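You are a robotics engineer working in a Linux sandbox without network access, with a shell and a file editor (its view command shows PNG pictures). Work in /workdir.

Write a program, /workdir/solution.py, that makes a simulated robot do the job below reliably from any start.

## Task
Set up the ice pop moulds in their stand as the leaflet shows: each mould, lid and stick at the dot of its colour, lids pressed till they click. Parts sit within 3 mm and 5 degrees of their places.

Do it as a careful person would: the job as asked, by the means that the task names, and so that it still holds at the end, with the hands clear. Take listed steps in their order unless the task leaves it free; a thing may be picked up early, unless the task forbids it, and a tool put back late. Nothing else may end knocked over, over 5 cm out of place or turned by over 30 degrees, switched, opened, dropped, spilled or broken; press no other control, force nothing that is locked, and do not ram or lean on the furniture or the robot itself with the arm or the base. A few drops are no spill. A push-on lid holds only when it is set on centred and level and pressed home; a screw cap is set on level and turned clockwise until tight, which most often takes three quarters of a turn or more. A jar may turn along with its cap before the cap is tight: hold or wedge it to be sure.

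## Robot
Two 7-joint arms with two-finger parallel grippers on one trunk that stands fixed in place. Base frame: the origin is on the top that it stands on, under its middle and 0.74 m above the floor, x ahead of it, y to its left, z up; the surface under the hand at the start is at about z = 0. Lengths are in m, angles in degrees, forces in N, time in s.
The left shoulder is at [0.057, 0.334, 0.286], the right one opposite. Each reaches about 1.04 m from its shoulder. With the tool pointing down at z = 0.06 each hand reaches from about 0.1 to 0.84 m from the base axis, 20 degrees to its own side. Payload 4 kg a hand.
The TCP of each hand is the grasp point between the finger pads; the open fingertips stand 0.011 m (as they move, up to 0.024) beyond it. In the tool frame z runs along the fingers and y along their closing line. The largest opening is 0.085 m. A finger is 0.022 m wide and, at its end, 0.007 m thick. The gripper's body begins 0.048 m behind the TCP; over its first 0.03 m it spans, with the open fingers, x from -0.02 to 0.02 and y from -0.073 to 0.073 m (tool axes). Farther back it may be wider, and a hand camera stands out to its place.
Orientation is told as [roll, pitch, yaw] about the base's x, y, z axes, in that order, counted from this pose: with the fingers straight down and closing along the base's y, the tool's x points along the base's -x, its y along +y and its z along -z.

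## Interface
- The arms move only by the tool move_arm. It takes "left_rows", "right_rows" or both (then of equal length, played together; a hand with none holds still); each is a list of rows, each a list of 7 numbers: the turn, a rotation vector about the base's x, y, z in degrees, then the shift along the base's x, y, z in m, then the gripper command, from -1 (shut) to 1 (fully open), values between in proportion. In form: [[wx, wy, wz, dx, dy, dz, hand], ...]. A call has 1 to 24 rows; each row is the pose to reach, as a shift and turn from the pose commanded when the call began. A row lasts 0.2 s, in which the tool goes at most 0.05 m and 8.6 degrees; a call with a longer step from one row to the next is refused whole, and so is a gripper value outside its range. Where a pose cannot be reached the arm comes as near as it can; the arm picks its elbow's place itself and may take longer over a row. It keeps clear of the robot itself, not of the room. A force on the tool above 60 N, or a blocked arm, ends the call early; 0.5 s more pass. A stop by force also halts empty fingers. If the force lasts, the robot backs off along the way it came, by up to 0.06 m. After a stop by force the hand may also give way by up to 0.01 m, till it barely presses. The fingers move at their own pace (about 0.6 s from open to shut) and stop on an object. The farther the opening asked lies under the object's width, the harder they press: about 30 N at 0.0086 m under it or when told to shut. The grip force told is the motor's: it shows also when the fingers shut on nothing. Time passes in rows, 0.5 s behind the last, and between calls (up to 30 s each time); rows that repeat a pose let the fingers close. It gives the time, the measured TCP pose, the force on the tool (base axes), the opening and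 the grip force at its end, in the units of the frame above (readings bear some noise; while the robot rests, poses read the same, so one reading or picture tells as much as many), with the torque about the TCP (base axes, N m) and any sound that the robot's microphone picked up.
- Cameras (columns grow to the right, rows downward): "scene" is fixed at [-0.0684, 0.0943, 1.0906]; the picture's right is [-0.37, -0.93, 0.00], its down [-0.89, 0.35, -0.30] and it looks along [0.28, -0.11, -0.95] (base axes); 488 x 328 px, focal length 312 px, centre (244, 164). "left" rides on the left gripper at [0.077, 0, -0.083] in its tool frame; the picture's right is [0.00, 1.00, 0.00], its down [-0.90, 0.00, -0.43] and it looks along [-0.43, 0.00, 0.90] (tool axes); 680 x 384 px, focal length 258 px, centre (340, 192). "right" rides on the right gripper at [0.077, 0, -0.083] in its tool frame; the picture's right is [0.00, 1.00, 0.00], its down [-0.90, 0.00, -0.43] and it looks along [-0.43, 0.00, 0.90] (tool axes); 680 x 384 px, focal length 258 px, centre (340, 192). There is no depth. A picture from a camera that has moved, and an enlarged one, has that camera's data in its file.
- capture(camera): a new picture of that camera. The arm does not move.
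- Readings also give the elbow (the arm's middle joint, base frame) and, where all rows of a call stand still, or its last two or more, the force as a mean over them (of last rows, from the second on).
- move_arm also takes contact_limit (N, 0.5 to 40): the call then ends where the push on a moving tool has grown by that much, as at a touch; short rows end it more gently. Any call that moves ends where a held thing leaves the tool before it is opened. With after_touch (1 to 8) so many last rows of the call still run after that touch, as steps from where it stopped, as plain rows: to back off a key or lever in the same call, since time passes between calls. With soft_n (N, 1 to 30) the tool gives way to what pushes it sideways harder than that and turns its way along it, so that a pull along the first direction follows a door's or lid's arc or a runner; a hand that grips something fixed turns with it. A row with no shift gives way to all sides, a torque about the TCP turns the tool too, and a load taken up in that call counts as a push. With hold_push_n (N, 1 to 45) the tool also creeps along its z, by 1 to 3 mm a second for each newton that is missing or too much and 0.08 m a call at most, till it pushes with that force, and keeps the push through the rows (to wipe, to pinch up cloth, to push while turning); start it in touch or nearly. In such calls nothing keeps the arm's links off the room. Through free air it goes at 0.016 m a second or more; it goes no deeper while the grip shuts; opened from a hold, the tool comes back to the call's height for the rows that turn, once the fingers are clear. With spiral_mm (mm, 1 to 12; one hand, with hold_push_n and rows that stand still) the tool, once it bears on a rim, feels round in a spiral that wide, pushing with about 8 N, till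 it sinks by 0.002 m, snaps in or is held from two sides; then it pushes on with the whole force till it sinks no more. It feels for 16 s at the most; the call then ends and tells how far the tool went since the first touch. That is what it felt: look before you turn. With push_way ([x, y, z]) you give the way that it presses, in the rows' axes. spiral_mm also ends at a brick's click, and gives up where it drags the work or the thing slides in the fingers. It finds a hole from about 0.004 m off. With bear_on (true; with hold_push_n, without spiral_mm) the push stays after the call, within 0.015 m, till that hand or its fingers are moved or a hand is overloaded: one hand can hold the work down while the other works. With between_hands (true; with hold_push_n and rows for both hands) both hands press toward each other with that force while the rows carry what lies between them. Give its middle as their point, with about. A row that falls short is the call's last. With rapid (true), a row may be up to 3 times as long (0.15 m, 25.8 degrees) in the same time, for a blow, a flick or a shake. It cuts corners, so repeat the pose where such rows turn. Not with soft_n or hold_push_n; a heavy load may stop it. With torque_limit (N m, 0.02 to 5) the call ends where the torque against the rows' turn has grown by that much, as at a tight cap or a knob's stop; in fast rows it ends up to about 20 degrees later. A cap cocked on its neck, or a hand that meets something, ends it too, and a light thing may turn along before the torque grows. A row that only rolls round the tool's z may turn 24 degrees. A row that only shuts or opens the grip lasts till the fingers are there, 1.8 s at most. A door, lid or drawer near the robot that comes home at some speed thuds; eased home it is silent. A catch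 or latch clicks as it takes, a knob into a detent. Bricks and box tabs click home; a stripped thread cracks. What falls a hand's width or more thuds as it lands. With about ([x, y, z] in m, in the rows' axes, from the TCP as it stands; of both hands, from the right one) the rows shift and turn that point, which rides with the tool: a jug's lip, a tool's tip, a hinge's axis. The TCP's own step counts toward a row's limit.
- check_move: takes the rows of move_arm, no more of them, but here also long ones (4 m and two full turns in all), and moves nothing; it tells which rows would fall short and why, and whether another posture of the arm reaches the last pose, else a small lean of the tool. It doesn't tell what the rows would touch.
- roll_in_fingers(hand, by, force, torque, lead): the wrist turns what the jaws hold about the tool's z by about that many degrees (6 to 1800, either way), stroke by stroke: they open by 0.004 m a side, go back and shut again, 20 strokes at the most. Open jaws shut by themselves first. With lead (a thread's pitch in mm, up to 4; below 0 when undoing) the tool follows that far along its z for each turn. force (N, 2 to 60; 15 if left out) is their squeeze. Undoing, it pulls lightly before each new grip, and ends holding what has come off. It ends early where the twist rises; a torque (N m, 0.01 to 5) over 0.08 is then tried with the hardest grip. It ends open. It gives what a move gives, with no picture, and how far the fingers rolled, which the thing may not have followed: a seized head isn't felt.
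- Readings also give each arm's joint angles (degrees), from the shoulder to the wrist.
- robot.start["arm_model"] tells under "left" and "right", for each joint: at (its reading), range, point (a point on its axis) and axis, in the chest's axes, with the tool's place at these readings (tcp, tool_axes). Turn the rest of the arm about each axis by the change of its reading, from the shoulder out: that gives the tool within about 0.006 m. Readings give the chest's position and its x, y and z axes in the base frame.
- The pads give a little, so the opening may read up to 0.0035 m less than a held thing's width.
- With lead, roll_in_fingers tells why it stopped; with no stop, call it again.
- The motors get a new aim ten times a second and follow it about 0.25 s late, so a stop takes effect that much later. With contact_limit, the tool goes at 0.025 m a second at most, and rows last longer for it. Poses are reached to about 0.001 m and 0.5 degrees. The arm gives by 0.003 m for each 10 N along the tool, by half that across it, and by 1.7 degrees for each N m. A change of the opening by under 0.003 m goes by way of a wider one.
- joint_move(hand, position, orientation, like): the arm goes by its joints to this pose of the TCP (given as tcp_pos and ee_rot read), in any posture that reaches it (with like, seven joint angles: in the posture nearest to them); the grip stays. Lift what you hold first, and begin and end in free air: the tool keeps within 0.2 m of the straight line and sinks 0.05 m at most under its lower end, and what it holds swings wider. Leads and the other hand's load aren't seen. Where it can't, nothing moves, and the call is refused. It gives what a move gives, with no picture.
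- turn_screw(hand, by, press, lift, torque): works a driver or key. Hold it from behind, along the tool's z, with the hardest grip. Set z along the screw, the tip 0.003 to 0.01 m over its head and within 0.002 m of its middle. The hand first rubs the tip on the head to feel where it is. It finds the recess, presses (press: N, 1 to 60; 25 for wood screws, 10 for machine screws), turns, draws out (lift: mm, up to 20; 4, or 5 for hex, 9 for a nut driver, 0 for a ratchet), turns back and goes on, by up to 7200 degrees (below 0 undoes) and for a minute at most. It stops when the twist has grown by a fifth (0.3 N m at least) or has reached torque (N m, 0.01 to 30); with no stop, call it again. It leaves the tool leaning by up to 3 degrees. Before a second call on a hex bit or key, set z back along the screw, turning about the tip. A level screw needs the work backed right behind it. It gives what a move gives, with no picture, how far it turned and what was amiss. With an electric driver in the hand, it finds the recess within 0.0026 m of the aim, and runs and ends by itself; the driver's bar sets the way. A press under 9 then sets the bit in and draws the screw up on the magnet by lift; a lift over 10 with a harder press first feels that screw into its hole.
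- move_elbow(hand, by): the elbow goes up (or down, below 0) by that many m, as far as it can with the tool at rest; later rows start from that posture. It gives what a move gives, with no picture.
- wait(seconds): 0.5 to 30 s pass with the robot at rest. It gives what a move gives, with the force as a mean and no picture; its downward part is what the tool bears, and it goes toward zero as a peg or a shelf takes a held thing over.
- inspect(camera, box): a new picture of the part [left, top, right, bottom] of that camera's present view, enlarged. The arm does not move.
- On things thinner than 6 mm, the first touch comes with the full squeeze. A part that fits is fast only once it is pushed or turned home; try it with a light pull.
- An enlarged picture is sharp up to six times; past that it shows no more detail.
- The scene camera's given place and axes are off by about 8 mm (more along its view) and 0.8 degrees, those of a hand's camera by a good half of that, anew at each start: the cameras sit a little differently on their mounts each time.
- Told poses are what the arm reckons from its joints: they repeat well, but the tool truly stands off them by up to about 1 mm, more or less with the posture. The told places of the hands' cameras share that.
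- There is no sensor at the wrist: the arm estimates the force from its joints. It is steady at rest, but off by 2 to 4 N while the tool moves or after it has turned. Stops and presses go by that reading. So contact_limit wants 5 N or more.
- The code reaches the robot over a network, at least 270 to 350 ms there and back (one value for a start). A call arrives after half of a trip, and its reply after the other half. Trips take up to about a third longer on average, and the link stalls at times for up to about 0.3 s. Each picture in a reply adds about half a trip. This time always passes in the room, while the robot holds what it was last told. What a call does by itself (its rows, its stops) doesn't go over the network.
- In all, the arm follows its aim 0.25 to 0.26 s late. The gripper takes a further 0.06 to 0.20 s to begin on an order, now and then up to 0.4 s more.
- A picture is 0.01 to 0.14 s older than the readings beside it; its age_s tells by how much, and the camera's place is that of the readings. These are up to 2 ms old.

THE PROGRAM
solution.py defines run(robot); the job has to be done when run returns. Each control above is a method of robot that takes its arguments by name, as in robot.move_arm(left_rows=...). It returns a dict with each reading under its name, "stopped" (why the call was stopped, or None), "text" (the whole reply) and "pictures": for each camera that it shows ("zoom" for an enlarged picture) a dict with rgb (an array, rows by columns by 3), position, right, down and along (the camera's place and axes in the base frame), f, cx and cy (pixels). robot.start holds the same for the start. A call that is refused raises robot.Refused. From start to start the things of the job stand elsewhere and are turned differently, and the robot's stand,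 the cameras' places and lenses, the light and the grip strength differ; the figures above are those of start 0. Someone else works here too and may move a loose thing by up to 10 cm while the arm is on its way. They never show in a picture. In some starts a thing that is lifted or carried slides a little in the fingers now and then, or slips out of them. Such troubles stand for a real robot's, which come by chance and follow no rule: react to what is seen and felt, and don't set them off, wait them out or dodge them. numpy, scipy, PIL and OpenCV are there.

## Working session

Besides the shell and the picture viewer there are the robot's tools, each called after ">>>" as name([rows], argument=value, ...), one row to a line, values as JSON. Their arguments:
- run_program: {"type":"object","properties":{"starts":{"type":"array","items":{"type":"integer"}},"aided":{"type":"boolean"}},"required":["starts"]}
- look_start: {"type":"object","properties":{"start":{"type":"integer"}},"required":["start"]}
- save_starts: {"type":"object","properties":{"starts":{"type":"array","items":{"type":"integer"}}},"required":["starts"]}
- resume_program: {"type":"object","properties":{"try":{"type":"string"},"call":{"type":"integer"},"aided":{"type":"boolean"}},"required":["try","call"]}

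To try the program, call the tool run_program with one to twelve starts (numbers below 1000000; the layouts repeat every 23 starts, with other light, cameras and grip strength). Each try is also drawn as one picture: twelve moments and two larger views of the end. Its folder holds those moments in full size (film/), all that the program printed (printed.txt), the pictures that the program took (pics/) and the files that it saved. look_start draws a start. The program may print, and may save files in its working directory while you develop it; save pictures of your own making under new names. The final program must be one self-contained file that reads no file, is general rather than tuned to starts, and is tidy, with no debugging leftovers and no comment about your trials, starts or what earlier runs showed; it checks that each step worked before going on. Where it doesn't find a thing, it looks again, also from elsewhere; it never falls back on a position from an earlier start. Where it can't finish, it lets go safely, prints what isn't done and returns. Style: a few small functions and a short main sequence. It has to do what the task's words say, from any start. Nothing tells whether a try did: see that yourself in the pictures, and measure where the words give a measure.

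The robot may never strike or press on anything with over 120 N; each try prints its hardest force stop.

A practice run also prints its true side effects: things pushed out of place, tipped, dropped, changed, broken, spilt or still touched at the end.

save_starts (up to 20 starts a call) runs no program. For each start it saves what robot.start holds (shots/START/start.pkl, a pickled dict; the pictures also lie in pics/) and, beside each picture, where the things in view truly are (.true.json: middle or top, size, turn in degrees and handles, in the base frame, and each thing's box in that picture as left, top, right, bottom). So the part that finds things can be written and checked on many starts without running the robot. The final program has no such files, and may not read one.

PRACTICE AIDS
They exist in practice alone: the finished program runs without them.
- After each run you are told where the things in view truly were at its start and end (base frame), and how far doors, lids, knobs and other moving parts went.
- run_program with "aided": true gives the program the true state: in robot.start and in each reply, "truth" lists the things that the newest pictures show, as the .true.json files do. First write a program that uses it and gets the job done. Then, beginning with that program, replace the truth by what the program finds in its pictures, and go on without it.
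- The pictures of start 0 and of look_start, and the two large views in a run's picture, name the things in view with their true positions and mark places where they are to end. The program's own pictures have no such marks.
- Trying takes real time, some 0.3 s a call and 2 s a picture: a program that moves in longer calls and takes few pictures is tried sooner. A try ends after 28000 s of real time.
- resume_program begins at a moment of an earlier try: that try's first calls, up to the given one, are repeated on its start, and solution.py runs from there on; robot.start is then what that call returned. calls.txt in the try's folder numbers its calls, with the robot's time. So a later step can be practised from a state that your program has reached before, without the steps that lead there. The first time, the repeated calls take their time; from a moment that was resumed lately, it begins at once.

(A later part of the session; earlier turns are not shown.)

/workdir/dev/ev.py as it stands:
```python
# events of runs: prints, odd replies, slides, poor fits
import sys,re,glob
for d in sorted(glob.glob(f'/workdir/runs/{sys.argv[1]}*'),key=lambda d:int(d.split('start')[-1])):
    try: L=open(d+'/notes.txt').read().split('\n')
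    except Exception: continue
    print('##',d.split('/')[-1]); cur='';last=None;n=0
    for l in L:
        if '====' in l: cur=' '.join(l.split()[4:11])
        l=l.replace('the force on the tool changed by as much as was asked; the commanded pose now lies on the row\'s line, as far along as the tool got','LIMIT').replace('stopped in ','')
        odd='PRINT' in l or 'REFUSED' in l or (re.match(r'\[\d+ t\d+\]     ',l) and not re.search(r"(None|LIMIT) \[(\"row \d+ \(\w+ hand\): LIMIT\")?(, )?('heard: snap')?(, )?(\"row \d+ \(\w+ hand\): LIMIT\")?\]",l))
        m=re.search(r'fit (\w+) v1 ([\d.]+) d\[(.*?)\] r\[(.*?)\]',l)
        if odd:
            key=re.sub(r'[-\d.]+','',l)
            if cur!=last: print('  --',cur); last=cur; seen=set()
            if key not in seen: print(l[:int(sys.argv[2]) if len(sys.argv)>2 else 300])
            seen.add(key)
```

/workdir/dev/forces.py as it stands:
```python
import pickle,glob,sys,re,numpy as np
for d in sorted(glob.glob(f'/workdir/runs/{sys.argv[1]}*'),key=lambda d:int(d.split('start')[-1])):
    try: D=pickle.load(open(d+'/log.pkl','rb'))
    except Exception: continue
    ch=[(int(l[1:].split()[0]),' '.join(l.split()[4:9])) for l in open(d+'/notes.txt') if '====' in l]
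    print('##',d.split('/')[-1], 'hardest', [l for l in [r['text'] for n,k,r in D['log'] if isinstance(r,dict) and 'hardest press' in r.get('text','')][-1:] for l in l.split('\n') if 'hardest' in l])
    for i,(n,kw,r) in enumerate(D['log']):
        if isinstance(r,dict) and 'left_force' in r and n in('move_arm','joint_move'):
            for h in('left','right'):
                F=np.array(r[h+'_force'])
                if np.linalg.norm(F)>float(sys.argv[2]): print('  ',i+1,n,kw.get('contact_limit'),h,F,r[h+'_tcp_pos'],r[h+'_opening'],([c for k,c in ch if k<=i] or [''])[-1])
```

>>> run_program(starts=[224,225,226,227,228,229,230,231,232,233,234,235], aided=false)

```text
start 224: the program ran to its end; ended at 849 s after 463 calls; force stops 0; side effects: none; picture: runs/024_start224/film.png
truly, at the start (base frame, m): mould stand middle [0.271, -0.135, 0.043], turned -89.0 degrees; slotted plate middle [0.435, -0.156, 0.005], turned -94.0 degrees; red mould middle [0.357, 0.137, 0.042], turned 162.0 degrees; red stick middle [0.454, -0.505, 0.06], turned -110.0 degrees; orange mould middle [0.138, -0.022, 0.042], turned 152.0 degrees; orange stick middle [0.479, -0.435, 0.06], turned -110.0 degrees; yellow mould middle [0.401, 0.217, 0.042], turned 147.0 degrees; yellow stick middle [0.442, -0.537, 0.06], turned -110.0 degrees; green mould middle [0.149, 0.099, 0.042], turned -157.0 degrees; green stick middle [0.504, -0.365, 0.06], turned -110.0 degrees; blue mould middle [0.281, 0.142, 0.042], turned 65.0 degrees; blue stick middle [0.467, -0.47, 0.06], turned -110.0 degrees; purple mould middle [0.203, 0.196, 0.042], turned -114.0 degrees; purple stick middle [0.492, -0.4, 0.06], turned -110.0 degrees; red lid middle [0.269, -0.411,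 0.011], turned 34.0 degrees; orange lid middle [0.297, -0.502, 0.011], turned 121.0 degrees
truly, at the end (base frame, m): mould stand middle [0.271, -0.135, 0.043], turned -89.0 degrees; slotted plate middle [0.275, -0.135, 0.079], turned -89.0 degrees; red mould middle [0.273, -0.019, 0.053], turned 91.0 degrees; yellow mould middle [0.275, -0.113, 0.053], turned 91.0 degrees; green mould middle [0.276, -0.158, 0.053], turned -89.0 degrees; blue mould middle [0.278, -0.204, 0.053], turned 91.0 degrees; blue stick middle [0.278, -0.204, 0.092], turned -88.0 degrees; purple mould middle [0.278, -0.25, 0.053], turned -89.0 degrees; purple stick middle [0.278, -0.25, 0.092], turned -89.0 degrees; red lid middle [0.273, -0.019, 0.1], turned 91.0 degrees; yellow lid middle [0.275, -0.113, 0.1], turned -88.0 degrees; blue lid middle [0.278, -0.204, 0.1], turned -89.0 degrees; purple lid middle [0.278, -0.25, 0.1], turned -88.0 degrees
All parts are in place.
t 849 real 1127 cpu 64 calls 463

start 225: the program ran to its end; ended at 813 s after 458 calls; force stops 0; side effects: none; picture: runs/024_start225/film.png
truly, at the start (base frame, m): mould stand middle [0.269, -0.143, 0.043], turned -85.0 degrees; slotted plate middle [0.392, -0.123, 0.005], turned -89.0 degrees; red mould middle [0.246, 0.07, 0.042], turned -74.0 degrees; red stick middle [0.405, -0.51, 0.06], turned -98.0 degrees; orange mould middle [0.083, 0.046, 0.042], turned -154.0 degrees; orange stick middle [0.415, -0.437, 0.06], turned -98.0 degrees; yellow mould middle [0.462, 0.157, 0.042], turned 123.0 degrees; yellow stick middle [0.401, -0.544, 0.06], turned -98.0 degrees; green mould middle [0.218, 0.168, 0.042], turned -53.0 degrees; green stick middle [0.425, -0.363, 0.06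], turned -98.0 degrees; blue mould middle [0.386, 0.193, 0.042], turned -71.0 degrees; blue stick middle [0.41, -0.473, 0.06], turned -98.0 degrees; purple mould middle [0.19, 0.239, 0.042], turned 6.0 degrees; purple stick middle [0.42, -0.4, 0.06], turned -98.0 degrees; red lid middle [0.218, -0.388, 0.011], turned -109.0 degrees; orange lid middle [0.268, -0.48, 0.011], turned 91.0 degrees
truly, at the end (base frame, m): mould stand middle [0.269, -0.143, 0.043], turned -85.0 degrees; slotted plate middle [0.273, -0.143, 0.079], turned -85.0 degrees; red mould middle [0.263, -0.029, 0.053], turned -85.0 degrees; yellow mould middle [0.271, -0.12, 0.053], turned 95.0 degrees; green mould middle [0.276, -0.166, 0.053], turned -85.0 degrees; blue mould middle [0.28, -0.211, 0.053], turned -85.0 degrees; blue stick middle [0.28, -0.211, 0.092], turned -86.0 degrees; purple mould middle [0.284, -0.257, 0.053], turned 95.0 degrees; purple stick middle [0.285, -0.257, 0.092], turned -86.0 degrees; red lid middle [0.263, -0.029, 0.1], turned -85.0 degrees; orange lid middle [0.268, -0.074, 0.1], turned -86.0 degrees; yellow lid middle [0.271, -0.12, 0.1], turned -85.0 degrees; green lid middle [0.276, -0.166, 0.1], turned 95.0 degrees; blue lid middle [0.28, -0.211, 0.1], turned -86.0 degrees; purple lid middle [0.284, -0.257, 0.1], turned 95.0 degrees
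All parts are in place.
t 813 real 1096 cpu 64 calls 458

start 226: the program ran to its end; ended at 1382 s after 702 calls; force stops 0; side effects: none; picture: runs/024_start226/film.png
truly, at the start (base frame, m): mould stand middle [0.215, 0.172, 0.043], turned -82.0 degrees; slotted plate middle [0.361, 0.176, 0.005], turned -86.0 degrees; red mould middle [0.301, 0.403, 0.042], turned 156.0 degrees; red stick middle [0.435, -0.219, 0.06], turned -84.0 degrees; orange mould middle [0.228, 0.442, 0.042], turned 44.0 degrees; orange stick middle [0.427, -0.145, 0.06], turned -84.0 degrees; yellow mould middle [0.414, 0.557, 0.042], turned -168.0 degrees; yellow stick middle [0.439, -0.253, 0.06], turned -84.0 degrees; green mould middle [0.268, 0.551, 0.042], turned 120.0 degrees; green stick middle [0.418, -0.072, 0.06], turned -84.0 degrees; blue mould middle [0.332, 0.488, 0.042], turned 8.0 degrees; blue stick middle [0.431, -0.182, 0.06], turned -84.0 degrees; purple mould middle [0.169, 0.627, 0.042], turned 97.0 degrees; purple stick middle [0.422, -0.108, 0.06], turned -84.0 degrees; red lid middle [0.109, -0.086, 0.011], turned -6.0 degrees; orange lid middle [0.309, -0.242, 0.011], turned -137.0 degrees
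truly, at the end (base frame, m): mould stand middle [0.215, 0.172, 0.043], turned -82.0 degrees; slotted plate middle [0.218, 0.172, 0.079], turned -82.0 degrees; red mould middle [0.202, 0.286, 0.053], turned -81.0 degrees; red stick middle [0.203, 0.286, 0.092], turned -82.0 degrees; orange mould middle [0.208, 0.24, 0.053], turned -82.0 degrees; orange stick middle [0.207, 0.24, 0.092], turned -82.0 degrees; yellow mould middle [0.214, 0.195, 0.053], turned 98.0 degrees; yellow stick middle [0.214, 0.195, 0.092], turned 98.0 degrees; green mould middle [0.221, 0.15, 0.053], turned -82.0 degrees; green stick middle [0.221, 0.15, 0.092], turned -82.0 degrees; blue mould middle [0.228, 0.104, 0.053], turned -82.0 degrees; blue stick middle [0.228, 0.105, 0.092], turned -83.0 degrees; purple mould middle [0.234, 0.058, 0.053], turned -83.0 degrees; purple stick middle [0.234, 0.058, 0.092], turned -82.0 degrees; red lid middle [0.202, 0.286, 0.1], turned -82.0 degrees; orange lid middle [0.208, 0.24, 0.1], turned -82.0 degrees
red mould: it is not between the fingers
red mould: the right hand was held up
blue lid: it is not where it was
All parts are in place.
t 1382 real 1925 cpu 164 calls 702

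start 227: the program ran to its end; ended at 987 s after 499 calls; force stops 0; side effects: none; picture: runs/024_start227/film.png
truly, at the start (base frame, m): mould stand middle [0.25, -0.032, 0.043], turned -89.0 degrees; slotted plate middle [0.429, -0.006, 0.005], turned -86.0 degrees; red mould middle [0.4, 0.248, 0.042], turned 175.0 degrees; red stick middle [0.445, -0.427, 0.06], turned -81.0 degrees; orange mould middle [0.121, 0.066, 0.042], turned 92.0 degrees; orange stick middle [0.433, -0.354, 0.06], turned -81.0 degrees; yellow mould middle [0.488, 0.251, 0.042], turned -91.0 degrees; yellow stick middle [0.451, -0.461, 0.06], turned -81.0 degrees; green mould middle [0.099, 0.187, 0.042], turned -155.0 degrees; green stick middle [0.421, -0.281, 0.06], turned -81.0 degrees; blue mould middle [0.321, 0.228, 0.042], turned 96.0 degrees; blue stick middle [0.439, -0.391, 0.06], turned -81.0 degrees; purple mould middle [0.257, 0.32, 0.042], turned -120.0 degrees; purple stick middle [0.427, -0.318, 0.06], turned -81.0 degrees; red lid middle [0.229, -0.281, 0.011], turned 87.0 degrees; orange lid middle [0.288, -0.398, 0.011], turned -55.0 degrees
truly, at the end (base frame, m): mould stand middle [0.25, -0.032, 0.043], turned -89.0 degrees; slotted plate middle [0.254, -0.031, 0.079], turned -89.0 degrees; red mould middle [0.253, 0.084, 0.053], turned 91.0 degrees; red stick middle [0.253, 0.085, 0.092], turned -89.0 degrees; orange mould middle [0.254, 0.038, 0.053], turned 91.0 degrees; orange stick middle [0.254, 0.038, 0.092], turned -89.0 degrees; yellow mould middle [0.255, -0.008, 0.053], turned -90.0 degrees; yellow stick middle [0.254, -0.008, 0.092], turned -90.0 degrees; green mould middle [0.255, -0.054, 0.053], turned 91.0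 degrees; green stick middle [0.255, -0.053, 0.092], turned -89.0 degrees; blue mould middle [0.255, -0.1, 0.053], turned 90.0 degrees; blue stick middle [0.255, -0.1, 0.092], turned -90.0 degrees; purple mould middle [0.255, -0.146, 0.053], turned -89.0 degrees; purple stick middle [0.255, -0.146, 0.092], turned -90.0 degrees; red lid middle [0.253, 0.084, 0.1], turned 91.0 degrees; orange lid middle [0.254, 0.038, 0.1], turned -89.0 degrees
green lid: it is not between the fingers
All parts are in place.
t 986 real 1334 cpu 79 calls 499

start 228: the program ran to its end; ended at 823 s after 442 calls; force stops 0; side effects: none; picture: runs/024_start228/film.png
truly, at the start (base frame, m): mould stand middle [0.28, -0.142, 0.043], turned -84.0 degrees; slotted plate middle [0.39, -0.13, 0.005], turned -90.0 degrees; red mould middle [0.307, 0.091, 0.042], turned 27.0 degrees; red stick middle [0.45, -0.516, 0.06], turned -80.0 degrees; orange mould middle [0.142, 0.024, 0.042], turned -61.0 degrees; orange stick middle [0.438, -0.443, 0.06], turned -80.0 degrees; yellow mould middle [0.367, 0.263, 0.042], turned 25.0 degrees; yellow stick middle [0.456, -0.55, 0.06], turned -80.0 degrees; green mould middle [0.144, 0.126, 0.042], turned -166.0 degrees; green stick middle [0.425, -0.37, 0.06], turned -80.0 degrees; blue mould middle [0.228, 0.125, 0.042], turned 136.0 degrees; blue stick middle [0.444, -0.479, 0.06], turned -80.0 degrees; purple mould middle [0.075, 0.209, 0.042], turned -111.0 degrees; purple stick middle [0.431, -0.406, 0.06], turned -80.0 degrees; red lid middle [0.276, -0.495, 0.011], turned -153.0 degrees; orange lid middle [0.355, -0.54, 0.011], turned -65.0 degrees
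truly, at the end (base frame, m): mould stand middle [0.28, -0.142, 0.043], turned -84.0 degrees; slotted plate middle [0.283, -0.141, 0.079], turned -84.0 degrees; red mould middle [0.272, -0.026, 0.053], turned 95.0 degrees; red stick middle [0.272, -0.026, 0.092], turned -85.0 degrees; orange mould middle [0.276, -0.073, 0.053], turned -85.0 degrees; orange stick middle [0.276, -0.073, 0.092], turned -85.0 degrees; yellow mould middle [0.28, -0.118, 0.053], turned 96.0 degrees; yellow stick middle [0.28, -0.118, 0.092], turned -85.0 degrees; green mould middle [0.286, -0.165, 0.053], turned -84.0 degrees; green stick middle [0.286, -0.164, 0.092], turned -85.0 degrees; blue mould middle [0.289, -0.209, 0.053], turned -84.0 degrees; blue stick middle [0.289, -0.209, 0.092], turned -84.0 degrees; purple mould middle [0.294, -0.255, 0.053], turned 95.0 degrees; purple stick middle [0.294, -0.255, 0.092], turned -84.0 degrees; red lid middle [0.272, -0.026, 0.1], turned -85.0 degrees; orange lid middle [0.276, -0.073, 0.1], turned 95.0 degrees
All parts are in place.
t 823 real 1038 cpu 54 calls 442

start 229: the program ran to its end; ended at 823 s after 455 calls; force stops 0; side effects: none; picture: runs/024_start229/film.png
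truly, at the start (base frame, m): mould stand middle [0.22, 0.083, 0.043], turned -95.0 degrees; slotted plate middle [0.392, 0.034, 0.005], turned -90.0 degrees; red mould middle [0.3, 0.307, 0.042], turned 129.0 degrees; red stick middle [0.409, -0.32, 0.06], turned -90.0 degrees; orange mould middle [0.113, 0.232, 0.042], turned -172.0 degrees; orange stick middle [0.41, -0.246, 0.06], turned -90.0 degrees; yellow mould middle [0.377, 0.449, 0.042], turned 140.0 degrees; yellow stick middle [0.409, -0.354, 0.06], turned -90.0 degrees; green mould middle [0.2, 0.401, 0.042], turned -126.0 degrees; green stick middle [0.41, -0.172, 0.06], turned -90.0 degrees; blue mould middle [0.398, 0.293, 0.042], turned 20.0 degrees; blue stick middle [0.409, -0.283, 0.06], turned -90.0 degrees; purple mould middle [0.28, 0.465, 0.042], turned 176.0 degrees; purple stick middle [0.41, -0.209, 0.06], turned -90.0 degrees; orange lid middle [0.319, -0.308, 0.011], turned 38.0 degrees; yellow lid middle [0.203, -0.136, 0.011], turned 59.0 degrees
truly, at the end (base frame, m): mould stand middle [0.22, 0.083, 0.043], turned -95.0 degrees; slotted plate middle [0.225, 0.083, 0.079], turned -95.0 degrees; red mould middle [0.235, 0.199, 0.053], turned 85.0 degrees; red stick middle [0.235, 0.199, 0.092], turned -95.0 degrees; orange mould middle [0.231, 0.153, 0.053], turned -95.0 degrees; orange stick middle [0.232, 0.152, 0.092], turned -95.0 degrees; yellow mould middle [0.227, 0.107, 0.053], turned 85.0 degrees; yellow stick middle [0.228, 0.107, 0.092], turned -95.0 degrees; green mould middle [0.223, 0.06, 0.053], turned 85.0 degrees; green stick middle [0.223, 0.06, 0.092], turned -94.0 degrees; blue mould middle [0.219, 0.014, 0.053], turned -95.0 degrees; blue stick middle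 [0.22, 0.014, 0.092], turned -95.0 degrees; purple mould middle [0.214, -0.032, 0.053], turned 85.0 degrees; purple stick middle [0.215, -0.031, 0.092], turned -95.0 degrees; red lid middle [0.235, 0.199, 0.1], turned 85.0 degrees; orange lid middle [0.231, 0.153, 0.1], turned 85.0 degrees
All parts are in place.
t 822 real 1063 cpu 63 calls 455

start 230: the program ran to its end; ended at 812 s after 444 calls; force stops 0; side effects: none; picture: runs/024_start230/film.png
truly, at the start (base frame, m): mould stand middle [0.278, -0.103, 0.043], turned -93.0 degrees; slotted plate middle [0.396, -0.109, 0.005], turned -86.0 degrees; red mould middle [0.348, 0.111, 0.042], turned -174.0 degrees; red stick middle [0.463, -0.512, 0.06], turned -86.0 degrees; orange mould middle [0.267, 0.164, 0.042], turned 15.0 degrees; orange stick middle [0.458, -0.438, 0.06], turned -86.0 degrees; yellow mould middle [0.348, 0.281, 0.042], turned -107.0 degrees; yellow stick middle [0.466, -0.546, 0.06], turned -86.0 degrees; green mould middle [0.101, 0.127, 0.042], turned 60.0 degrees; green stick middle [0.452, -0.365, 0.06], turned -86.0 degrees; blue mould middle [0.433, 0.174, 0.042], turned -145.0 degrees; blue stick middle [0.46, -0.475, 0.06], turned -86.0 degrees; purple mould middle [0.195, 0.234, 0.042], turned 128.0 degrees; purple stick middle [0.455, -0.402, 0.06], turned -86.0 degrees; red lid middle [0.235, -0.488, 0.011], turned 80.0 degrees; orange lid middle [0.378, -0.505, 0.011], turned -59.0 degrees
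truly, at the end (base frame, m): mould stand middle [0.278, -0.103, 0.043], turned -93.0 degrees; slotted plate middle [0.282, -0.103, 0.079], turned -93.0 degrees; red mould middle [0.289, 0.013, 0.053], turned 87.0 degrees; red stick middle [0.289, 0.013, 0.092], turned -93.0 degrees; orange mould middle [0.285, -0.034, 0.053], turned -93.0 degrees; orange stick middle [0.286, -0.034, 0.092], turned -92.0 degrees; yellow mould middle [0.284, -0.079, 0.053], turned 87.0 degrees; yellow stick middle [0.284, -0.079, 0.092], turned -93.0 degrees; green mould middle [0.282, -0.126, 0.053], turned 87.0 degrees; green stick middle [0.282, -0.126, 0.092], turned -93.0 degrees; blue mould middle [0.28, -0.172, 0.053], turned -93.0 degrees; blue stick middle [0.28, -0.172, 0.092], turned -92.0 degrees; purple mould middle [0.277, -0.217, 0.053], turned -92.0 degrees; purple stick middle [0.278, -0.217, 0.092], turned -92.0 degrees; red lid middle [0.289, 0.013, 0.1], turned 87.0 degrees; orange lid middle [0.285, -0.034, 0.1], turned 87.0 degrees
All parts are in place.
t 812 real 1013 cpu 55 calls 444

start 231: the program ran to its end; ended at 2162 s after 1081 calls; force stops 0; side effects: none; picture: runs/024_start231/film.png
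truly, at the start (base frame, m): mould stand middle [0.275, -0.011, 0.043], turned -93.0 degrees; slotted plate middle [0.396, -0.028, 0.005], turned -96.0 degrees; red mould middle [0.407, 0.213, 0.042], turned -129.0 degrees; red stick middle [0.429, -0.383, 0.06], turned -104.0 degrees; orange mould middle [0.096, 0.131, 0.042], turned 31.0 degrees; orange stick middle [0.447, -0.312, 0.06], turned -104.0 degrees; yellow mould middle [0.276, 0.413, 0.042], turned 79.0 degrees; yellow stick middle [0.42, -0.416, 0.06], turned -104.0 degrees; green mould middle [0.147, 0.198, 0.042], turned 94.0 degrees; green stick middle [0.465, -0.24, 0.06], turned -104.0 degrees; blue mould middle [0.284, 0.291, 0.042], turned -124.0 degrees; blue stick middle [0.438, -0.347, 0.06], turned -104.0 degrees; purple mould middle [0.166, 0.342, 0.042], turned 72.0 degrees; purple stick middle [0.456, -0.276, 0.06], turned -104.0 degrees; red lid middle [0.153, -0.284, 0.011], turned -113.0 degrees; orange lid middle [0.286, -0.42, 0.011], turned 143.0 degrees
truly, at the end (base frame, m): mould stand middle [0.275, -0.011, 0.043], turned -93.0 degrees; slotted plate middle [0.279, -0.011, 0.079], turned -93.0 degrees; red mould middle [0.285, 0.105, 0.053], turned 87.0 degrees; red stick middle [0.286, 0.105, 0.092], turned -94.0 degrees; orange mould middle [0.282, 0.058, 0.053], turned 87.0 degrees; orange stick middle [0.282, 0.058, 0.092], turned -93.0 degrees; yellow mould middle [0.279, 0.013, 0.053], turned -93.0 degrees; yellow stick middle [0.279, 0.014, 0.092], turned 86.0 degrees; green mould middle [0.277, -0.033, 0.053], turned -93.0 degrees; green stick middle [0.277, -0.033, 0.092], turned -93.0 degrees; blue mould middle [0.275, -0.079, 0.053], turned 86.0 degrees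; blue stick middle [0.274, -0.079, 0.092], turned -94.0 degrees; purple mould middle [0.272, -0.126, 0.053], turned 86.0 degrees; purple stick middle [0.272, -0.126, 0.092], turned -94.0 degrees; red lid middle [0.285, 0.105, 0.1], turned -93.0 degrees; orange lid middle [0.282, 0.058, 0.1], turned -93.0 degrees
plate: it doesn't go in
orange mould: it doesn't go in
orange mould: it doesn't go in
blue mould: it doesn't go in
yellow stick: it doesn't go in
yellow stick: it doesn't go in
yellow stick: it doesn't go in
green stick: it doesn't go in
green stick: it doesn't go in
purple stick: it doesn't go in
purple stick: it doesn't go in
All parts are in place.
t 2162 real 2905 cpu 220 calls 1081

start 232: the program ran to its end; ended at 807 s after 452 calls; force stops 0; side effects: none; picture: runs/024_start232/film.png
truly, at the start (base frame, m): mould stand middle [0.264, -0.037, 0.043], turned -85.0 degrees; slotted plate middle [0.39, -0.03, 0.005], turned -90.0 degrees; red mould middle [0.257, 0.175, 0.042], turned -100.0 degrees; red stick middle [0.478, -0.325, 0.06], turned -106.0 degrees; orange mould middle [0.136, 0.147, 0.042], turned -2.0 degrees; orange stick middle [0.499, -0.254, 0.06], turned -106.0 degrees; yellow mould middle [0.338, 0.394, 0.042], turned -90.0 degrees; yellow stick middle [0.469, -0.358, 0.06], turned -106.0 degrees; green mould middle [0.19, 0.288, 0.042], turned 59.0 degrees; green stick middle [0.519, -0.183, 0.06], turned -106.0 degrees; blue mould middle [0.344, 0.195, 0.042], turned 10.0 degrees; blue stick middle [0.489, -0.289, 0.06], turned -106.0 degrees; purple mould middle [0.283, 0.331, 0.042], turned -139.0 degrees; purple stick middle [0.509, -0.218, 0.06], turned -106.0 degrees; red lid middle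 [0.082, -0.221, 0.011], turned -115.0 degrees; yellow lid middle [0.248, -0.267, 0.011], turned 166.0 degrees
truly, at the end (base frame, m): mould stand middle [0.264, -0.037, 0.043], turned -85.0 degrees; slotted plate middle [0.267, -0.037, 0.079], turned -85.0 degrees; red mould middle [0.258, 0.077, 0.053], turned -85.0 degrees; orange mould middle [0.261, 0.032, 0.053], turned -85.0 degrees; yellow mould middle [0.265, -0.014, 0.053], turned 95.0 degrees; green mould middle [0.269, -0.059, 0.053], turned 95.0 degrees; blue mould middle [0.273, -0.105, 0.053], turned -86.0 degrees; blue stick middle [0.273, -0.105, 0.092], turned -86.0 degrees; purple mould middle [0.276, -0.152, 0.053], turned 95.0 degrees; purple stick middle [0.277, -0.152, 0.092], turned -86.0 degrees; red lid middle [0.258, 0.077, 0.1], turned 95.0 degrees; orange lid middle [0.261, 0.032, 0.1], turned -85.0 degrees; yellow lid middle [0.265, -0.014, 0.1], turned -85.0 degrees; green lid middle [0.269, -0.059, 0.1], turned 95.0 degrees; blue lid middle [0.273, -0.105, 0.1], turned -86.0 degrees; purple lid middle [0.276, -0.152, 0.1], turned 95.0 degrees
All parts are in place.
t 807 real 1035 cpu 58 calls 452

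start 233: the program ran to its end; ended at 1031 s after 546 calls; force stops 0; side effects: none; picture: runs/024_start233/film.png
truly, at the start (base frame, m): mould stand middle [0.158, -0.022, 0.043], turned -95.0 degrees; slotted plate middle [0.341, -0.023, 0.005], turned -83.0 degrees; red mould middle [0.355, 0.199, 0.042], turned -9.0 degrees; red stick middle [0.427, -0.4, 0.06], turned -86.0 degrees; orange mould middle [0.266, 0.192, 0.042], turned -167.0 degrees; orange stick middle [0.421, -0.326, 0.06], turned -86.0 degrees; yellow mould middle [0.335, 0.331, 0.042], turned -90.0 degrees; yellow stick middle [0.429, -0.434, 0.06], turned -86.0 degrees; green mould middle [0.198, 0.215, 0.042], turned 85.0 degrees; green stick middle [0.415, -0.252, 0.06], turned -86.0 degrees; blue mould middle [0.496, 0.2, 0.042], turned 44.0 degrees; blue stick middle [0.424, -0.363, 0.06], turned -86.0 degrees; purple mould middle [0.236, 0.276, 0.042], turned -93.0 degrees; purple stick middle [0.418, -0.289, 0.06], turned -86.0 degrees; red lid middle [0.22, -0.299, 0.011], turned -138.0 degrees; orange lid middle [0.253, -0.373, 0.011], turned 7.0 degrees
truly, at the end (base frame, m): mould stand middle [0.158, -0.022, 0.043], turned -95.0 degrees; slotted plate middle [0.162, -0.022, 0.079], turned -95.0 degrees; red mould middle [0.172, 0.093, 0.053], turned -96.0 degrees; red stick middle [0.173, 0.094, 0.092], turned -96.0 degrees; orange mould middle [0.169, 0.047, 0.053], turned 85.0 degrees; orange stick middle [0.169, 0.048, 0.092], turned -95.0 degrees; yellow mould middle [0.163, 0.002, 0.053], turned 85.0 degrees; yellow stick middle [0.164, 0.002, 0.092], turned -96.0 degrees; green mould middle [0.159, -0.044, 0.053], turned 85.0 degrees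; green stick middle [0.16, -0.044, 0.092], turned -95.0 degrees; blue mould middle [0.155, -0.091, 0.053], turned 85.0 degrees; blue stick middle [0.156, -0.091, 0.092], turned -95.0 degrees; purple mould middle [0.151, -0.136, 0.053], turned -95.0 degrees; purple stick middle [0.151, -0.135, 0.092], turned -96.0 degrees; red lid middle [0.172, 0.093, 0.1], turned -96.0 degrees; orange lid middle [0.169, 0.047, 0.1], turned 85.0 degrees
blue lid: there is no clear way for the right hand
All parts are in place.
t 1031 real 1402 cpu 87 calls 546

start 234: the program ran to its end; ended at 946 s after 502 calls; force stops 0; side effects: none; picture: runs/024_start234/film.png
truly, at the start (base frame, m): mould stand middle [0.228, -0.066, 0.043], turned -92.0 degrees; slotted plate middle [0.39, -0.08, 0.005], turned -90.0 degrees; red mould middle [0.383, 0.119, 0.042], turned 61.0 degrees; red stick middle [0.456, -0.462, 0.06], turned -99.0 degrees; orange mould middle [0.111, 0.056, 0.042], turned 160.0 degrees; orange stick middle [0.467, -0.388, 0.06], turned -99.0 degrees; yellow mould middle [0.36, 0.271, 0.042], turned -41.0 degrees; yellow stick middle [0.45, -0.495, 0.06], turned -99.0 degrees; green mould middle [0.08, 0.199, 0.042], turned -132.0 degrees; green stick middle [0.478, -0.315, 0.06], turned -99.0 degrees; blue mould middle [0.26, 0.157, 0.042], turned -45.0 degrees; blue stick middle [0.461, -0.425, 0.06], turned -99.0 degrees; purple mould middle [0.243, 0.319, 0.042], turned -60.0 degrees; purple stick middle [0.472, -0.352, 0.06], turned -99.0 degrees; red lid middle [0.28, -0.302, 0.011], turned -27.0 degrees; orange lid middle [0.385, -0.521, 0.011], turned 4.0 degrees
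truly, at the end (base frame, m): mould stand middle [0.228, -0.066, 0.043], turned -92.0 degrees; slotted plate middle [0.232, -0.067, 0.079], turned -92.0 degrees; red mould middle [0.236, 0.048, 0.053], turned 89.0 degrees; orange mould middle [0.235, 0.002, 0.053], turned 88.0 degrees; yellow mould middle [0.233, -0.043, 0.053], turned -92.0 degrees; green mould middle [0.232, -0.09, 0.053], turned 89.0 degrees; blue mould middle [0.23, -0.136, 0.053], turned -92.0 degrees; blue stick middle [0.23, -0.136, 0.092], turned -91.0 degrees; purple mould middle [0.228, -0.182, 0.053], turned -92.0 degrees; purple stick middle [0.228, -0.182, 0.092], turned -92.0 degrees; red lid middle [0.236, 0.048, 0.1], turned 88.0 degrees; orange lid middle [0.235, 0.002, 0.1], turned 88.0 degrees; yellow lid middle [0.233, -0.043, 0.1], turned 88.0 degrees; green lid middle [0.232, -0.09, 0.1], turned -91.0 degrees; blue lid middle [0.23, -0.136, 0.1], turned -92.0 degrees; purple lid middle [0.228, -0.182, 0.1], turned 88.0 degrees
blue lid: it is not between the fingers
All parts are in place.
t 945 real 1251 cpu 75 calls 502

start 235: the program ran to its end; ended at 834 s after 459 calls; force stops 0; side effects: none; picture: runs/024_start235/film.png
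truly, at the start (base frame, m): mould stand middle [0.195, -0.043, 0.043], turned 107.0 degrees; slotted plate middle [0.372, 0.039, 0.005], turned -84.0 degrees; red mould middle [0.235, 0.173, 0.042], turned -158.0 degrees; red stick middle [0.427, -0.391, 0.06], turned -88.0 degrees; orange mould middle [0.104, 0.195, 0.042], turned -149.0 degrees; orange stick middle [0.424, -0.317, 0.06], turned -88.0 degrees; yellow mould middle [0.456, 0.24, 0.042], turned 162.0 degrees; yellow stick middle [0.429, -0.425, 0.06], turned -88.0 degrees; green mould middle [0.195, 0.26, 0.042], turned 116.0 degrees; green stick middle [0.422, -0.243, 0.06], turned -88.0 degrees; blue mould middle [0.302, 0.261, 0.042], turned 160.0 degrees; blue stick middle [0.426, -0.354, 0.06], turned -88.0 degrees; purple mould middle [0.255, 0.362, 0.042], turned -53.0 degrees; purple stick middle [0.423, -0.28, 0.06], turned -88.0 degrees; red lid middle [0.125, -0.259, 0.011], turned 97.0 degrees; orange lid middle [0.27, -0.441, 0.011], turned -86.0 degrees
truly, at the end (base frame, m): mould stand middle [0.195, -0.043, 0.043], turned 107.0 degrees; slotted plate middle [0.191, -0.045, 0.079], turned -73.0 degrees; red mould middle [0.227, -0.155, 0.053], turned -73.0 degrees; red stick middle [0.227, -0.156, 0.092], turned -73.0 degrees; orange mould middle [0.213, -0.112, 0.053], turned -73.0 degrees; orange stick middle [0.213, -0.111, 0.092], turned -73.0 degrees; yellow mould middle [0.199, -0.067, 0.053], turned 107.0 degrees; yellow stick middle [0.198, -0.066, 0.092], turned -73.0 degrees; green mould middle [0.184, -0.024, 0.053], turned 107.0 degrees; green stick middle [0.184, -0.024, 0.092], turned -73.0 degrees; blue mould middle [0.171, 0.02, 0.053], turned 107.0 degrees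; blue stick middle [0.171, 0.02, 0.092], turned -73.0 degrees; purple mould middle [0.157, 0.065, 0.053], turned -73.0 degrees; purple stick middle [0.157, 0.065, 0.092], turned -73.0 degrees; red lid middle [0.227, -0.155, 0.1], turned 107.0 degrees; orange lid middle [0.213, -0.112, 0.1], turned -72.0 degrees
All parts are in place.
t 834 real 1107 cpu 66 calls 459
```

```bash
cd /workdir/dev && python3 ev.py 024 170 | grep -A45 -E "start(226|231)" | head -110; python3 forces.py 024 12.5 | grep -vE ", 0\.[3-7][0-9]*\] 0" | head -40; cat nv.py | head -30
```

```text
## 024_start226
  -- red mould left w29 o43 lean24 cost2.3
[77 t182]     left None stopped (left hand): the held thing left the tool; the commanded pose is now the measured one [] [0.2639, 0.3295, 0.227] F [0.3, 1.1, 2.0] w 0.0
[77 t182] PRINT red mould: it is not between the fingers
  -- red mould right w50 o64 lean50 cost6.8
[214 t498]     right None stopped (right hand): the arm was blocked (upper arm on something outside); the commanded pose is now the measured one ['the right upper arm lea
[214 t498] PRINT red mould: the right hand was held up
[215 t502]     right None None ['the right upper arm leant on something, up to 8 N'] [0.4392, 0.1659, 0.1956] F [-1.3, 0.2, 0.6] w 0.05
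  -- blue lid left w24 o38 lean0 cost1.6
[504 t1006] PRINT blue lid: it is not where it was
  -- purple stick right w6 o20 lean0 cost0.8
[702 t1382] PRINT All parts are in place.
## 024_start227
  -- green lid left w24 o38 lean12 cost1.9
[281 t555]     left None None ['heard: thud'] [0.2881, -0.3368, 0.1625] F [-1.2, 0.6, 0.7] w 0.0238
[282 t558]     left None stopped (left hand): the held thing left the tool; the commanded pose is now the measured one [] [0.2881, -0.3365, 0.1615] F [-1.2, 1.0, 1.4] w 0
[282 t558] PRINT green lid: it is not between the fingers
  -- purple stick right w6 o20 lean0 cost0.1
[499 t986] PRINT All parts are in place.
## 024_start228
  -- purple stick right w6 o20 lean0 cost0.0
[442 t823] PRINT All parts are in place.
## 024_start229
  -- purple stick right w6 o20 lean0 cost0.3
[455 t822] PRINT All parts are in place.
## 024_start230
  -- purple stick right w6 o20 lean0 cost0.1
[444 t812] PRINT All parts are in place.
## 024_start231
  -- plate right w58 o72 lean0 cost0.9 at
[83 t181] PRINT plate: it doesn't go in
  -- orange mould right w50 o64 lean0 cost2.5
[189 t376] PRINT orange mould: it doesn't go in
  -- orange mould right w50 o64 lean0 cost3.3
[237 t483] PRINT orange mould: it doesn't go in
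  -- blue mould right w50 o64 lean0 cost1.6
[346 t701] PRINT blue mould: it doesn't go in
  -- yellow stick right w6 o20 lean0 cost0.1
[643 t1216] PRINT yellow stick: it doesn't go in
  -- yellow stick right w14 o28 lean0 cost1.7
[688 t1319] PRINT yellow stick: it doesn't go in
  -- yellow stick right w14 o28 lean0 cost2.8
[732 t1424] PRINT yellow stick: it doesn't go in
  -- green stick right w6 o20 lean0 cost0.5
[859 t1694] PRINT green stick: it doesn't go in
  -- green stick right w14 o28 lean0 cost1.6
[903 t1791] PRINT green stick: it doesn't go in
  -- purple stick right w6 o20 lean0 cost0.1
[994 t1971] PRINT purple stick: it doesn't go in
  -- purple stick right w14 o28 lean0 cost1.7
[1038 t2064] PRINT purple stick: it doesn't go in
  -- purple stick left w14 o28 lean12 cost2.1
[1081 t2162] PRINT All parts are in place.
## 024_start232
  -- purple stick right w6 o20 lean0 cost0.2
[452 t807] PRINT All parts are in place.
## 024_start233
  -- blue lid right w24 o38 lean45 cost6.8
[322 t607] PRINT blue lid: there is no clear way for the right hand
  -- purple stick right w6 o20 lean0 cost0.7
[546 t1031] PRINT All parts are in place.
## 024_start234
  -- blue lid right w14 o28 lean12 cost0.9
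[302 t578]     right None stopped (right hand): the held thing left the tool; the commanded pose is now the measured one ['heard: thud'] [0.3045, -0.2544, 0.1631] F [-0.3
[302 t578] PRINT blue lid: it is not between the fingers
  -- purple stick right w6 o20 lean0 cost0.3
[502 t945] PRINT All parts are in place.
## 024_start235
  -- purple stick right w6 o20 lean0 cost0.9
[459 t834] PRINT All parts are in place.
## 024_start224 hardest []
## 024_start225 hardest []
## 024_start226 hardest ['hardest press of base, trunk or arm so far: 62 N']
## 024_start227 hardest []
   338 joint_move None left [ -3.1 -12.9  -6.4] [0.007, -0.2488, 0.1174] 0.038 blue lid left w24 o38
   339 move_arm None left [ -3.3 -13.4  -5.9] [0.0076, -0.2485, 0.0874] 0.038 blue lid left w24 o38
   347 joint_move None left [ 2.7 12.5  5.8] [0.1708, -0.0803, 0.0968] 0.0241 blue lid left w24 o38
   348 joint_move None left [ 3.8 14.2  6.5] [0.2546, -0.0923, 0.2674] 0.0241 blue lid left w24 o38
   349 move_arm None left [ 3.8 14.1  6.8] [0.2542, -0.0928, 0.1671] 0.0241 blue lid left w24 o38
## 024_start228 hardest []
## 024_start229 hardest []
## 024_start230 hardest []
## 024_start231 hardest []
## 024_start232 hardest []
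## 024_start233 hardest []
## 024_start234 hardest []
## 024_start235 hardest []
import sys,re,glob
f=sorted(glob.glob(f'/workdir/runs/*{sys.argv[1]}/notes.txt'))[-1]
a,b=(int(sys.argv[2]),int(sys.argv[3])) if len(sys.argv)>3 else (0,10**9)
pat=sys.argv[4] if len(sys.argv)>4 else ''
for l in open(f):
    m=re.match(r'\[(\d+) ',l)
    if m and not a<=int(m[1])<=b: continue
    l=re.sub(r'''["'](left|right) joints allow[^"]*"(, )?''','',l.rstrip())
    l=l.replace('the force on the tool changed by as much as was asked; the commanded pose now lies on the row\'s line, as far along as the tool got','LIMIT').replace('stopped in ','')
    if re.search(r' None None \[\] ',l) and '-a' not in sys.argv: continue
    if re.search(pat,l): print(l[:330])
```

```bash
cd /workdir/dev && python3 nv.py 024_start231 0 100 | cut -c1-260 | head -90
```

```text
[19 t56] fit_pads [-0.1, -2.9, -6.9] r[0.4, -0.1, 0.1] 0.88
[35 t98] fit other v1 0.49 d[1.8, -3.1, 6.1] r[-0.2, 0.3, -0.2]
[35 t98] fit other v1 0.45 d[3.2, -2.4, 6.7] r[0.6, -0.7, 0.5]
[35 t98] fit other v1 0.75 d[1.8, -3.1, 1.9] r[-0.0, -0.0, -0.2]
[35 t98] fit other v1 0.47 d[-5.2, -3.1, 6.1] r[-0.2, 0.3, -0.2]
[35 t98] fit other v1 0.54 d[-5.1, -3.1, 5.0] r[0.1, 0.2, -0.3]
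[35 t98] fit other v1 0.75 d[-5.2, -3.1, 1.9] r[-0.0, -0.0, -0.2]
[35 t98] fit other v1 0.41 d[-4.2, 0.2, 3.1] r[0.3, -0.0, 0.1]
[35 t98] fit other v1 0.32 d[1.2, 0.9, 2.3] r[-0.2, 0.3, -0.2]
[35 t98] fit other v1 0.32 d[1.2, 0.9, -4.6] r[-0.2, 0.3, -0.1]
[35 t98] fit_pads [3.5, -0.7, -10.3] r[0.0, -0.1, 0.2] 0.75
[35 t98] locate leaflet [474.1, 20.5, 0.0] r[0.0, 0.0, -86.2]
[35 t98] locate plate [395.3, -27.6, 0.0] r[0.0, 0.0, 84.3]
[35 t98] locate stand [274.6, -10.0, 0.0] r[0.0, 0.0, -93.2]
[35 t98] calibrate [-0.1, -2.8, -6.9] r[0.4, -0.1, 0.1]
[35 t98] calibrate [3.4, 0.5, -13.0] r[0.0, -0.1, 0.2]
[35 t98] locate block [442.3, -327.7, 0.0] r[0.0, 0.0, 75.8]
[35 t98] locate red mould [406.3, 214.3, 0.0] r[0.0, 0.0, -128.7]
[35 t98] locate orange mould [96.2, 132.3, 0.0] r[0.0, 0.0, -149.7]
[35 t98] locate yellow mould [275.4, 415.1, 0.0] r[0.0, 0.0, -101.2]
[35 t98] locate green mould [145.7, 198.9, 0.0] r[0.0, 0.0, 93.7]
[35 t98] locate blue mould [282.4, 293.1, 0.0] r[0.0, 0.0, -124.7]
[35 t98] locate purple mould [164.3, 343.8, 0.0] r[0.0, 0.0, 71.6]
[35 t98] locate red lid [152.3, -283.8, 0.0] r[0.0, 0.0, 67.1]
[35 t98] locate orange lid [285.4, -420.6, 0.0] r[0.0, 0.0, -37.0]
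[35 t98] locate yellow lid [75.6, -162.8, 0.0] r[0.0, 0.0, -66.9]
[35 t98] locate green lid [225.3, -258.8, 0.0] r[0.0, 0.0, 63.9]
[35 t98] locate blue lid [310.2, -310.0, 0.0] r[0.0, 0.0, 51.3]
[35 t98] locate purple lid [330.4, -242.5, 0.0] r[0.0, 0.0, 65.6]
[35 t98] locate red stick [428.3, -383.1, 5.0] r[0.0, 0.0, 75.8]
[35 t98] locate orange stick [446.8, -311.9, 5.0] r[0.0, 0.0, 75.9]
[35 t98] locate yellow stick [419.4, -415.4, 5.0] r[0.0, 0.0, 75.4]
[35 t98] locate green stick [464.2, -239.3, 5.0] r[0.0, 0.0, 75.9]
[35 t98] locate blue stick [437.7, -347.7, 5.0] r[0.0, 0.0, 76.2]
[35 t98] locate purple stick [455.7, -276.1, 5.0] r[0.0, 0.0, 75.9]
[35 t98] choose ==== plate right w58 o72 lean0 cost0.9 at [395.3, -27.6, 0.0] r[0.0, 0.0, 84.3]
[40 t126] fit PLATE v1 0.95 d[-2.2, -1.3, -1.2] r[-0.0, -0.4, 0.0]
[41 t130]     right 8.0 None [] [0.3959, -0.0286, 0.0243] F [2.1, 3.5, 2.9] w 0.072
[42 t130] fit PLATE v1 0.91 d[-0.1, 0.0, -0.4] r[0.1, 0.0, 0.0]
[54 t145] fit other v2 0.73 d[1.9, 0.2, -1.2] r[-0.0, 0.2, -0.1]
[59 t151] fit PLATE v1 0.86 d[-0.1, -0.0, -0.2] r[0.1, 0.1, 0.1]
[59 t151] fit PLATE v1 0.86 d[-0.1, -0.0, -0.2] r[0.1, 0.1, 0.1]
[59 t151] fit PLATE v1 0.84 d[-1.2, -0.0, -0.1] r[0.1, 8.1, 0.1]
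[59 t151] fit PLATE v1 0.86 d[1.1, -0.0, -0.1] r[0.1, -7.9, 0.1]
[59 t151] fit PLATE v1 0.29 d[0.1, -0.3, -7.5] r[-0.1, 2.4, 0.2]
[59 t151] fit PLATE v1 0.26 d[0.2, 0.1, 12.5] r[0.0, -5.1, -0.0]
[59 t151] fit PLATE v1 0.24 d[-6.4, 0.0, 10.1] r[0.0, 3.8, -0.0]
[59 t151] fit PLATE v1 0.22 d[5.0, 0.2, 14.6] r[0.1, 6.9, 0.1]
[59 t151] fit PLATE v1 0.21 d[1.4, 0.3, 5.7] r[0.2, -0.4, -0.3]
[59 t151] fit PLATE v1 0.22 d[2.0, -0.4, 9.3] r[-0.0, 5.0, -0.1]
[59 t151] measure_load [-0.1, 0.0, 22.0] r[-179.9, 0.0, -0.1] q[55.0, 23.0, 0.0, 112.0, -0.0, 45.0, 32.0]
[60 t153]     right 8.0 None [] [0.2783, -0.0106, 0.1153] F [0.1, -0.5, -2.2] w 0.058
[61 t153] fit PLATE v1 0.85 d[-0.0, -0.0, 0.0] r[0.1, -0.0, 0.1]
[61 t153] fit PLATE v1 0.85 d[-0.0, -0.0, 0.0] r[0.1, -0.0, 0.1]
[61 t153] fit PLATE v1 0.84 d[-1.1, -0.0, 0.1] r[0.1, 8.0, 0.0]
[61 t153] fit PLATE v1 0.85 d[1.1, -0.0, 0.1] r[0.1, -8.0, 0.1]
[61 t153] fit PLATE v1 0.28 d[0.2, -0.3, -7.7] r[-0.0, 2.5, 0.1]
[61 t153] fit PLATE v1 0.25 d[-0.3, -0.2, 8.1] r[0.0, -5.5, -0.3]
[61 t153] fit PLATE v1 0.23 d[-7.1, -0.1, 9.8] r[0.1, 3.8, 0.3]
[61 t153] fit PLATE v1 0.19 d[3.6, -0.1, 12.9] r[0.1, 3.2, 0.2]
[61 t153] fit PLATE v1 0.20 d[-1.3, 0.2, 4.0] r[0.2, 4.0, -0.0]
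[61 t153] fit PLATE v1 0.22 d[-1.7, -0.3, 8.0] r[0.0, -4.2, 0.1]
[61 t153] measure_load [-0.1, 0.0, 22.0] r[-179.9, 0.0, -0.1] q[56.0, 26.0, 0.0, 114.0, 0.0, 40.0, 31.0]
[62 t156]     right 8.0 row 2 (right hand): LIMIT [] [0.2789, -0.0108, 0.0984] F [-1.7, -1.0, 0.5] w 0.058
[73 t168] fit other v2 0.73 d[0.0, 0.1, 0.0] r[0.1, 0.1, -0.0]
[78 t173] fit PLATE v1 0.85 d[-0.0, -0.0, 0.0] r[0.1, 0.1, 0.1]
[78 t173] fit PLATE v1 0.85 d[-0.0, -0.0, 0.0] r[0.1, 0.1, 0.1]
[78 t173] fit PLATE v1 0.86 d[-1.2, -0.0, 0.1] r[0.1, 8.1, 0.1]
[78 t173] fit PLATE v1 0.85 d[1.1, -0.0, 0.1] r[0.1, -7.9, 0.1]
[78 t173] fit PLATE v1 0.30 d[-0.1, -0.5, -8.1] r[-0.0, 2.6, 0.2]
[78 t173] fit PLATE v1 0.27 d[-0.3, -0.2, 8.1] r[0.0, -5.3, -0.3]
[78 t173] fit PLATE v1 0.24 d[-7.6, 0.1, 10.4] r[0.1, 3.4, 0.2]
[78 t173] fit PLATE v1 0.20 d[3.6, -0.1, 13.0] r[0.1, 3.2, 0.2]
[78 t173] fit PLATE v1 0.20 d[-5.1, -0.2, 1.9] r[0.0, 4.9, 0.5]
[78 t173] fit PLATE v1 0.21 d[2.1, -0.3, 9.7] r[0.0, 4.9, -0.0]
[78 t173] measure_load [-0.1, 0.0, 22.0] r[-179.9, -0.0, -0.1] q[55.0, 23.0, 0.0, 112.0, 0.0, 45.0, 31.0]
[79 t176]     right 8.0 None [] [0.2776, -0.0109, 0.1162] F [-0.9, 2.2, 1.3] w 0.058
[80 t176] fit PLATE v1 0.86 d[-0.0, -0.0, -0.0] r[0.1, 0.0, 0.1]
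[80 t176] fit PLATE v1 0.86 d[-0.0, -0.0, -0.0] r[0.1, 0.0, 0.1]
[80 t176] fit PLATE v1 0.83 d[-1.1, -0.0, 0.1] r[0.1, 8.0, 0.1]
[80 t176] fit PLATE v1 0.86 d[1.1, -0.0, 0.1] r[0.1, -8.0, 0.1]
[80 t176] fit PLATE v1 0.28 d[1.1, -0.3, -6.9] r[-0.1, 2.3, 0.2]
[80 t176] fit PLATE v1 0.26 d[-0.4, -0.1, 8.1] r[0.0, -5.5, -0.3]
[80 t176] fit PLATE v1 0.25 d[-6.6, -0.0, 10.7] r[-0.1, 2.6, 0.4]
[80 t176] fit PLATE v1 0.18 d[4.1, 0.1, 10.2] r[0.1, 1.8, 0.2]
[80 t176] fit PLATE v1 0.18 d[-4.7, -0.1, 2.1] r[0.1, 4.8, 0.0]
[80 t176] fit PLATE v1 0.20 d[2.7, -0.3, 11.2] r[0.1, -0.4, 0.2]
[80 t176] measure_load [-0.1, 0.0, 22.0] r[-179.9, -0.0, -0.1] q[56.0, 25.0, 0.0, 114.0, 0.0, 40.0, 31.0]
[81 t178]     right 8.0 None [] [0.2789, -0.0116, 0.116] F [-0.4, 0.2, 0.1] w 0.058
[82 t178] fit PLATE v1 0.87 d[0.0, -0.0, 0.0] r[0.1, -0.0, 0.1]
```

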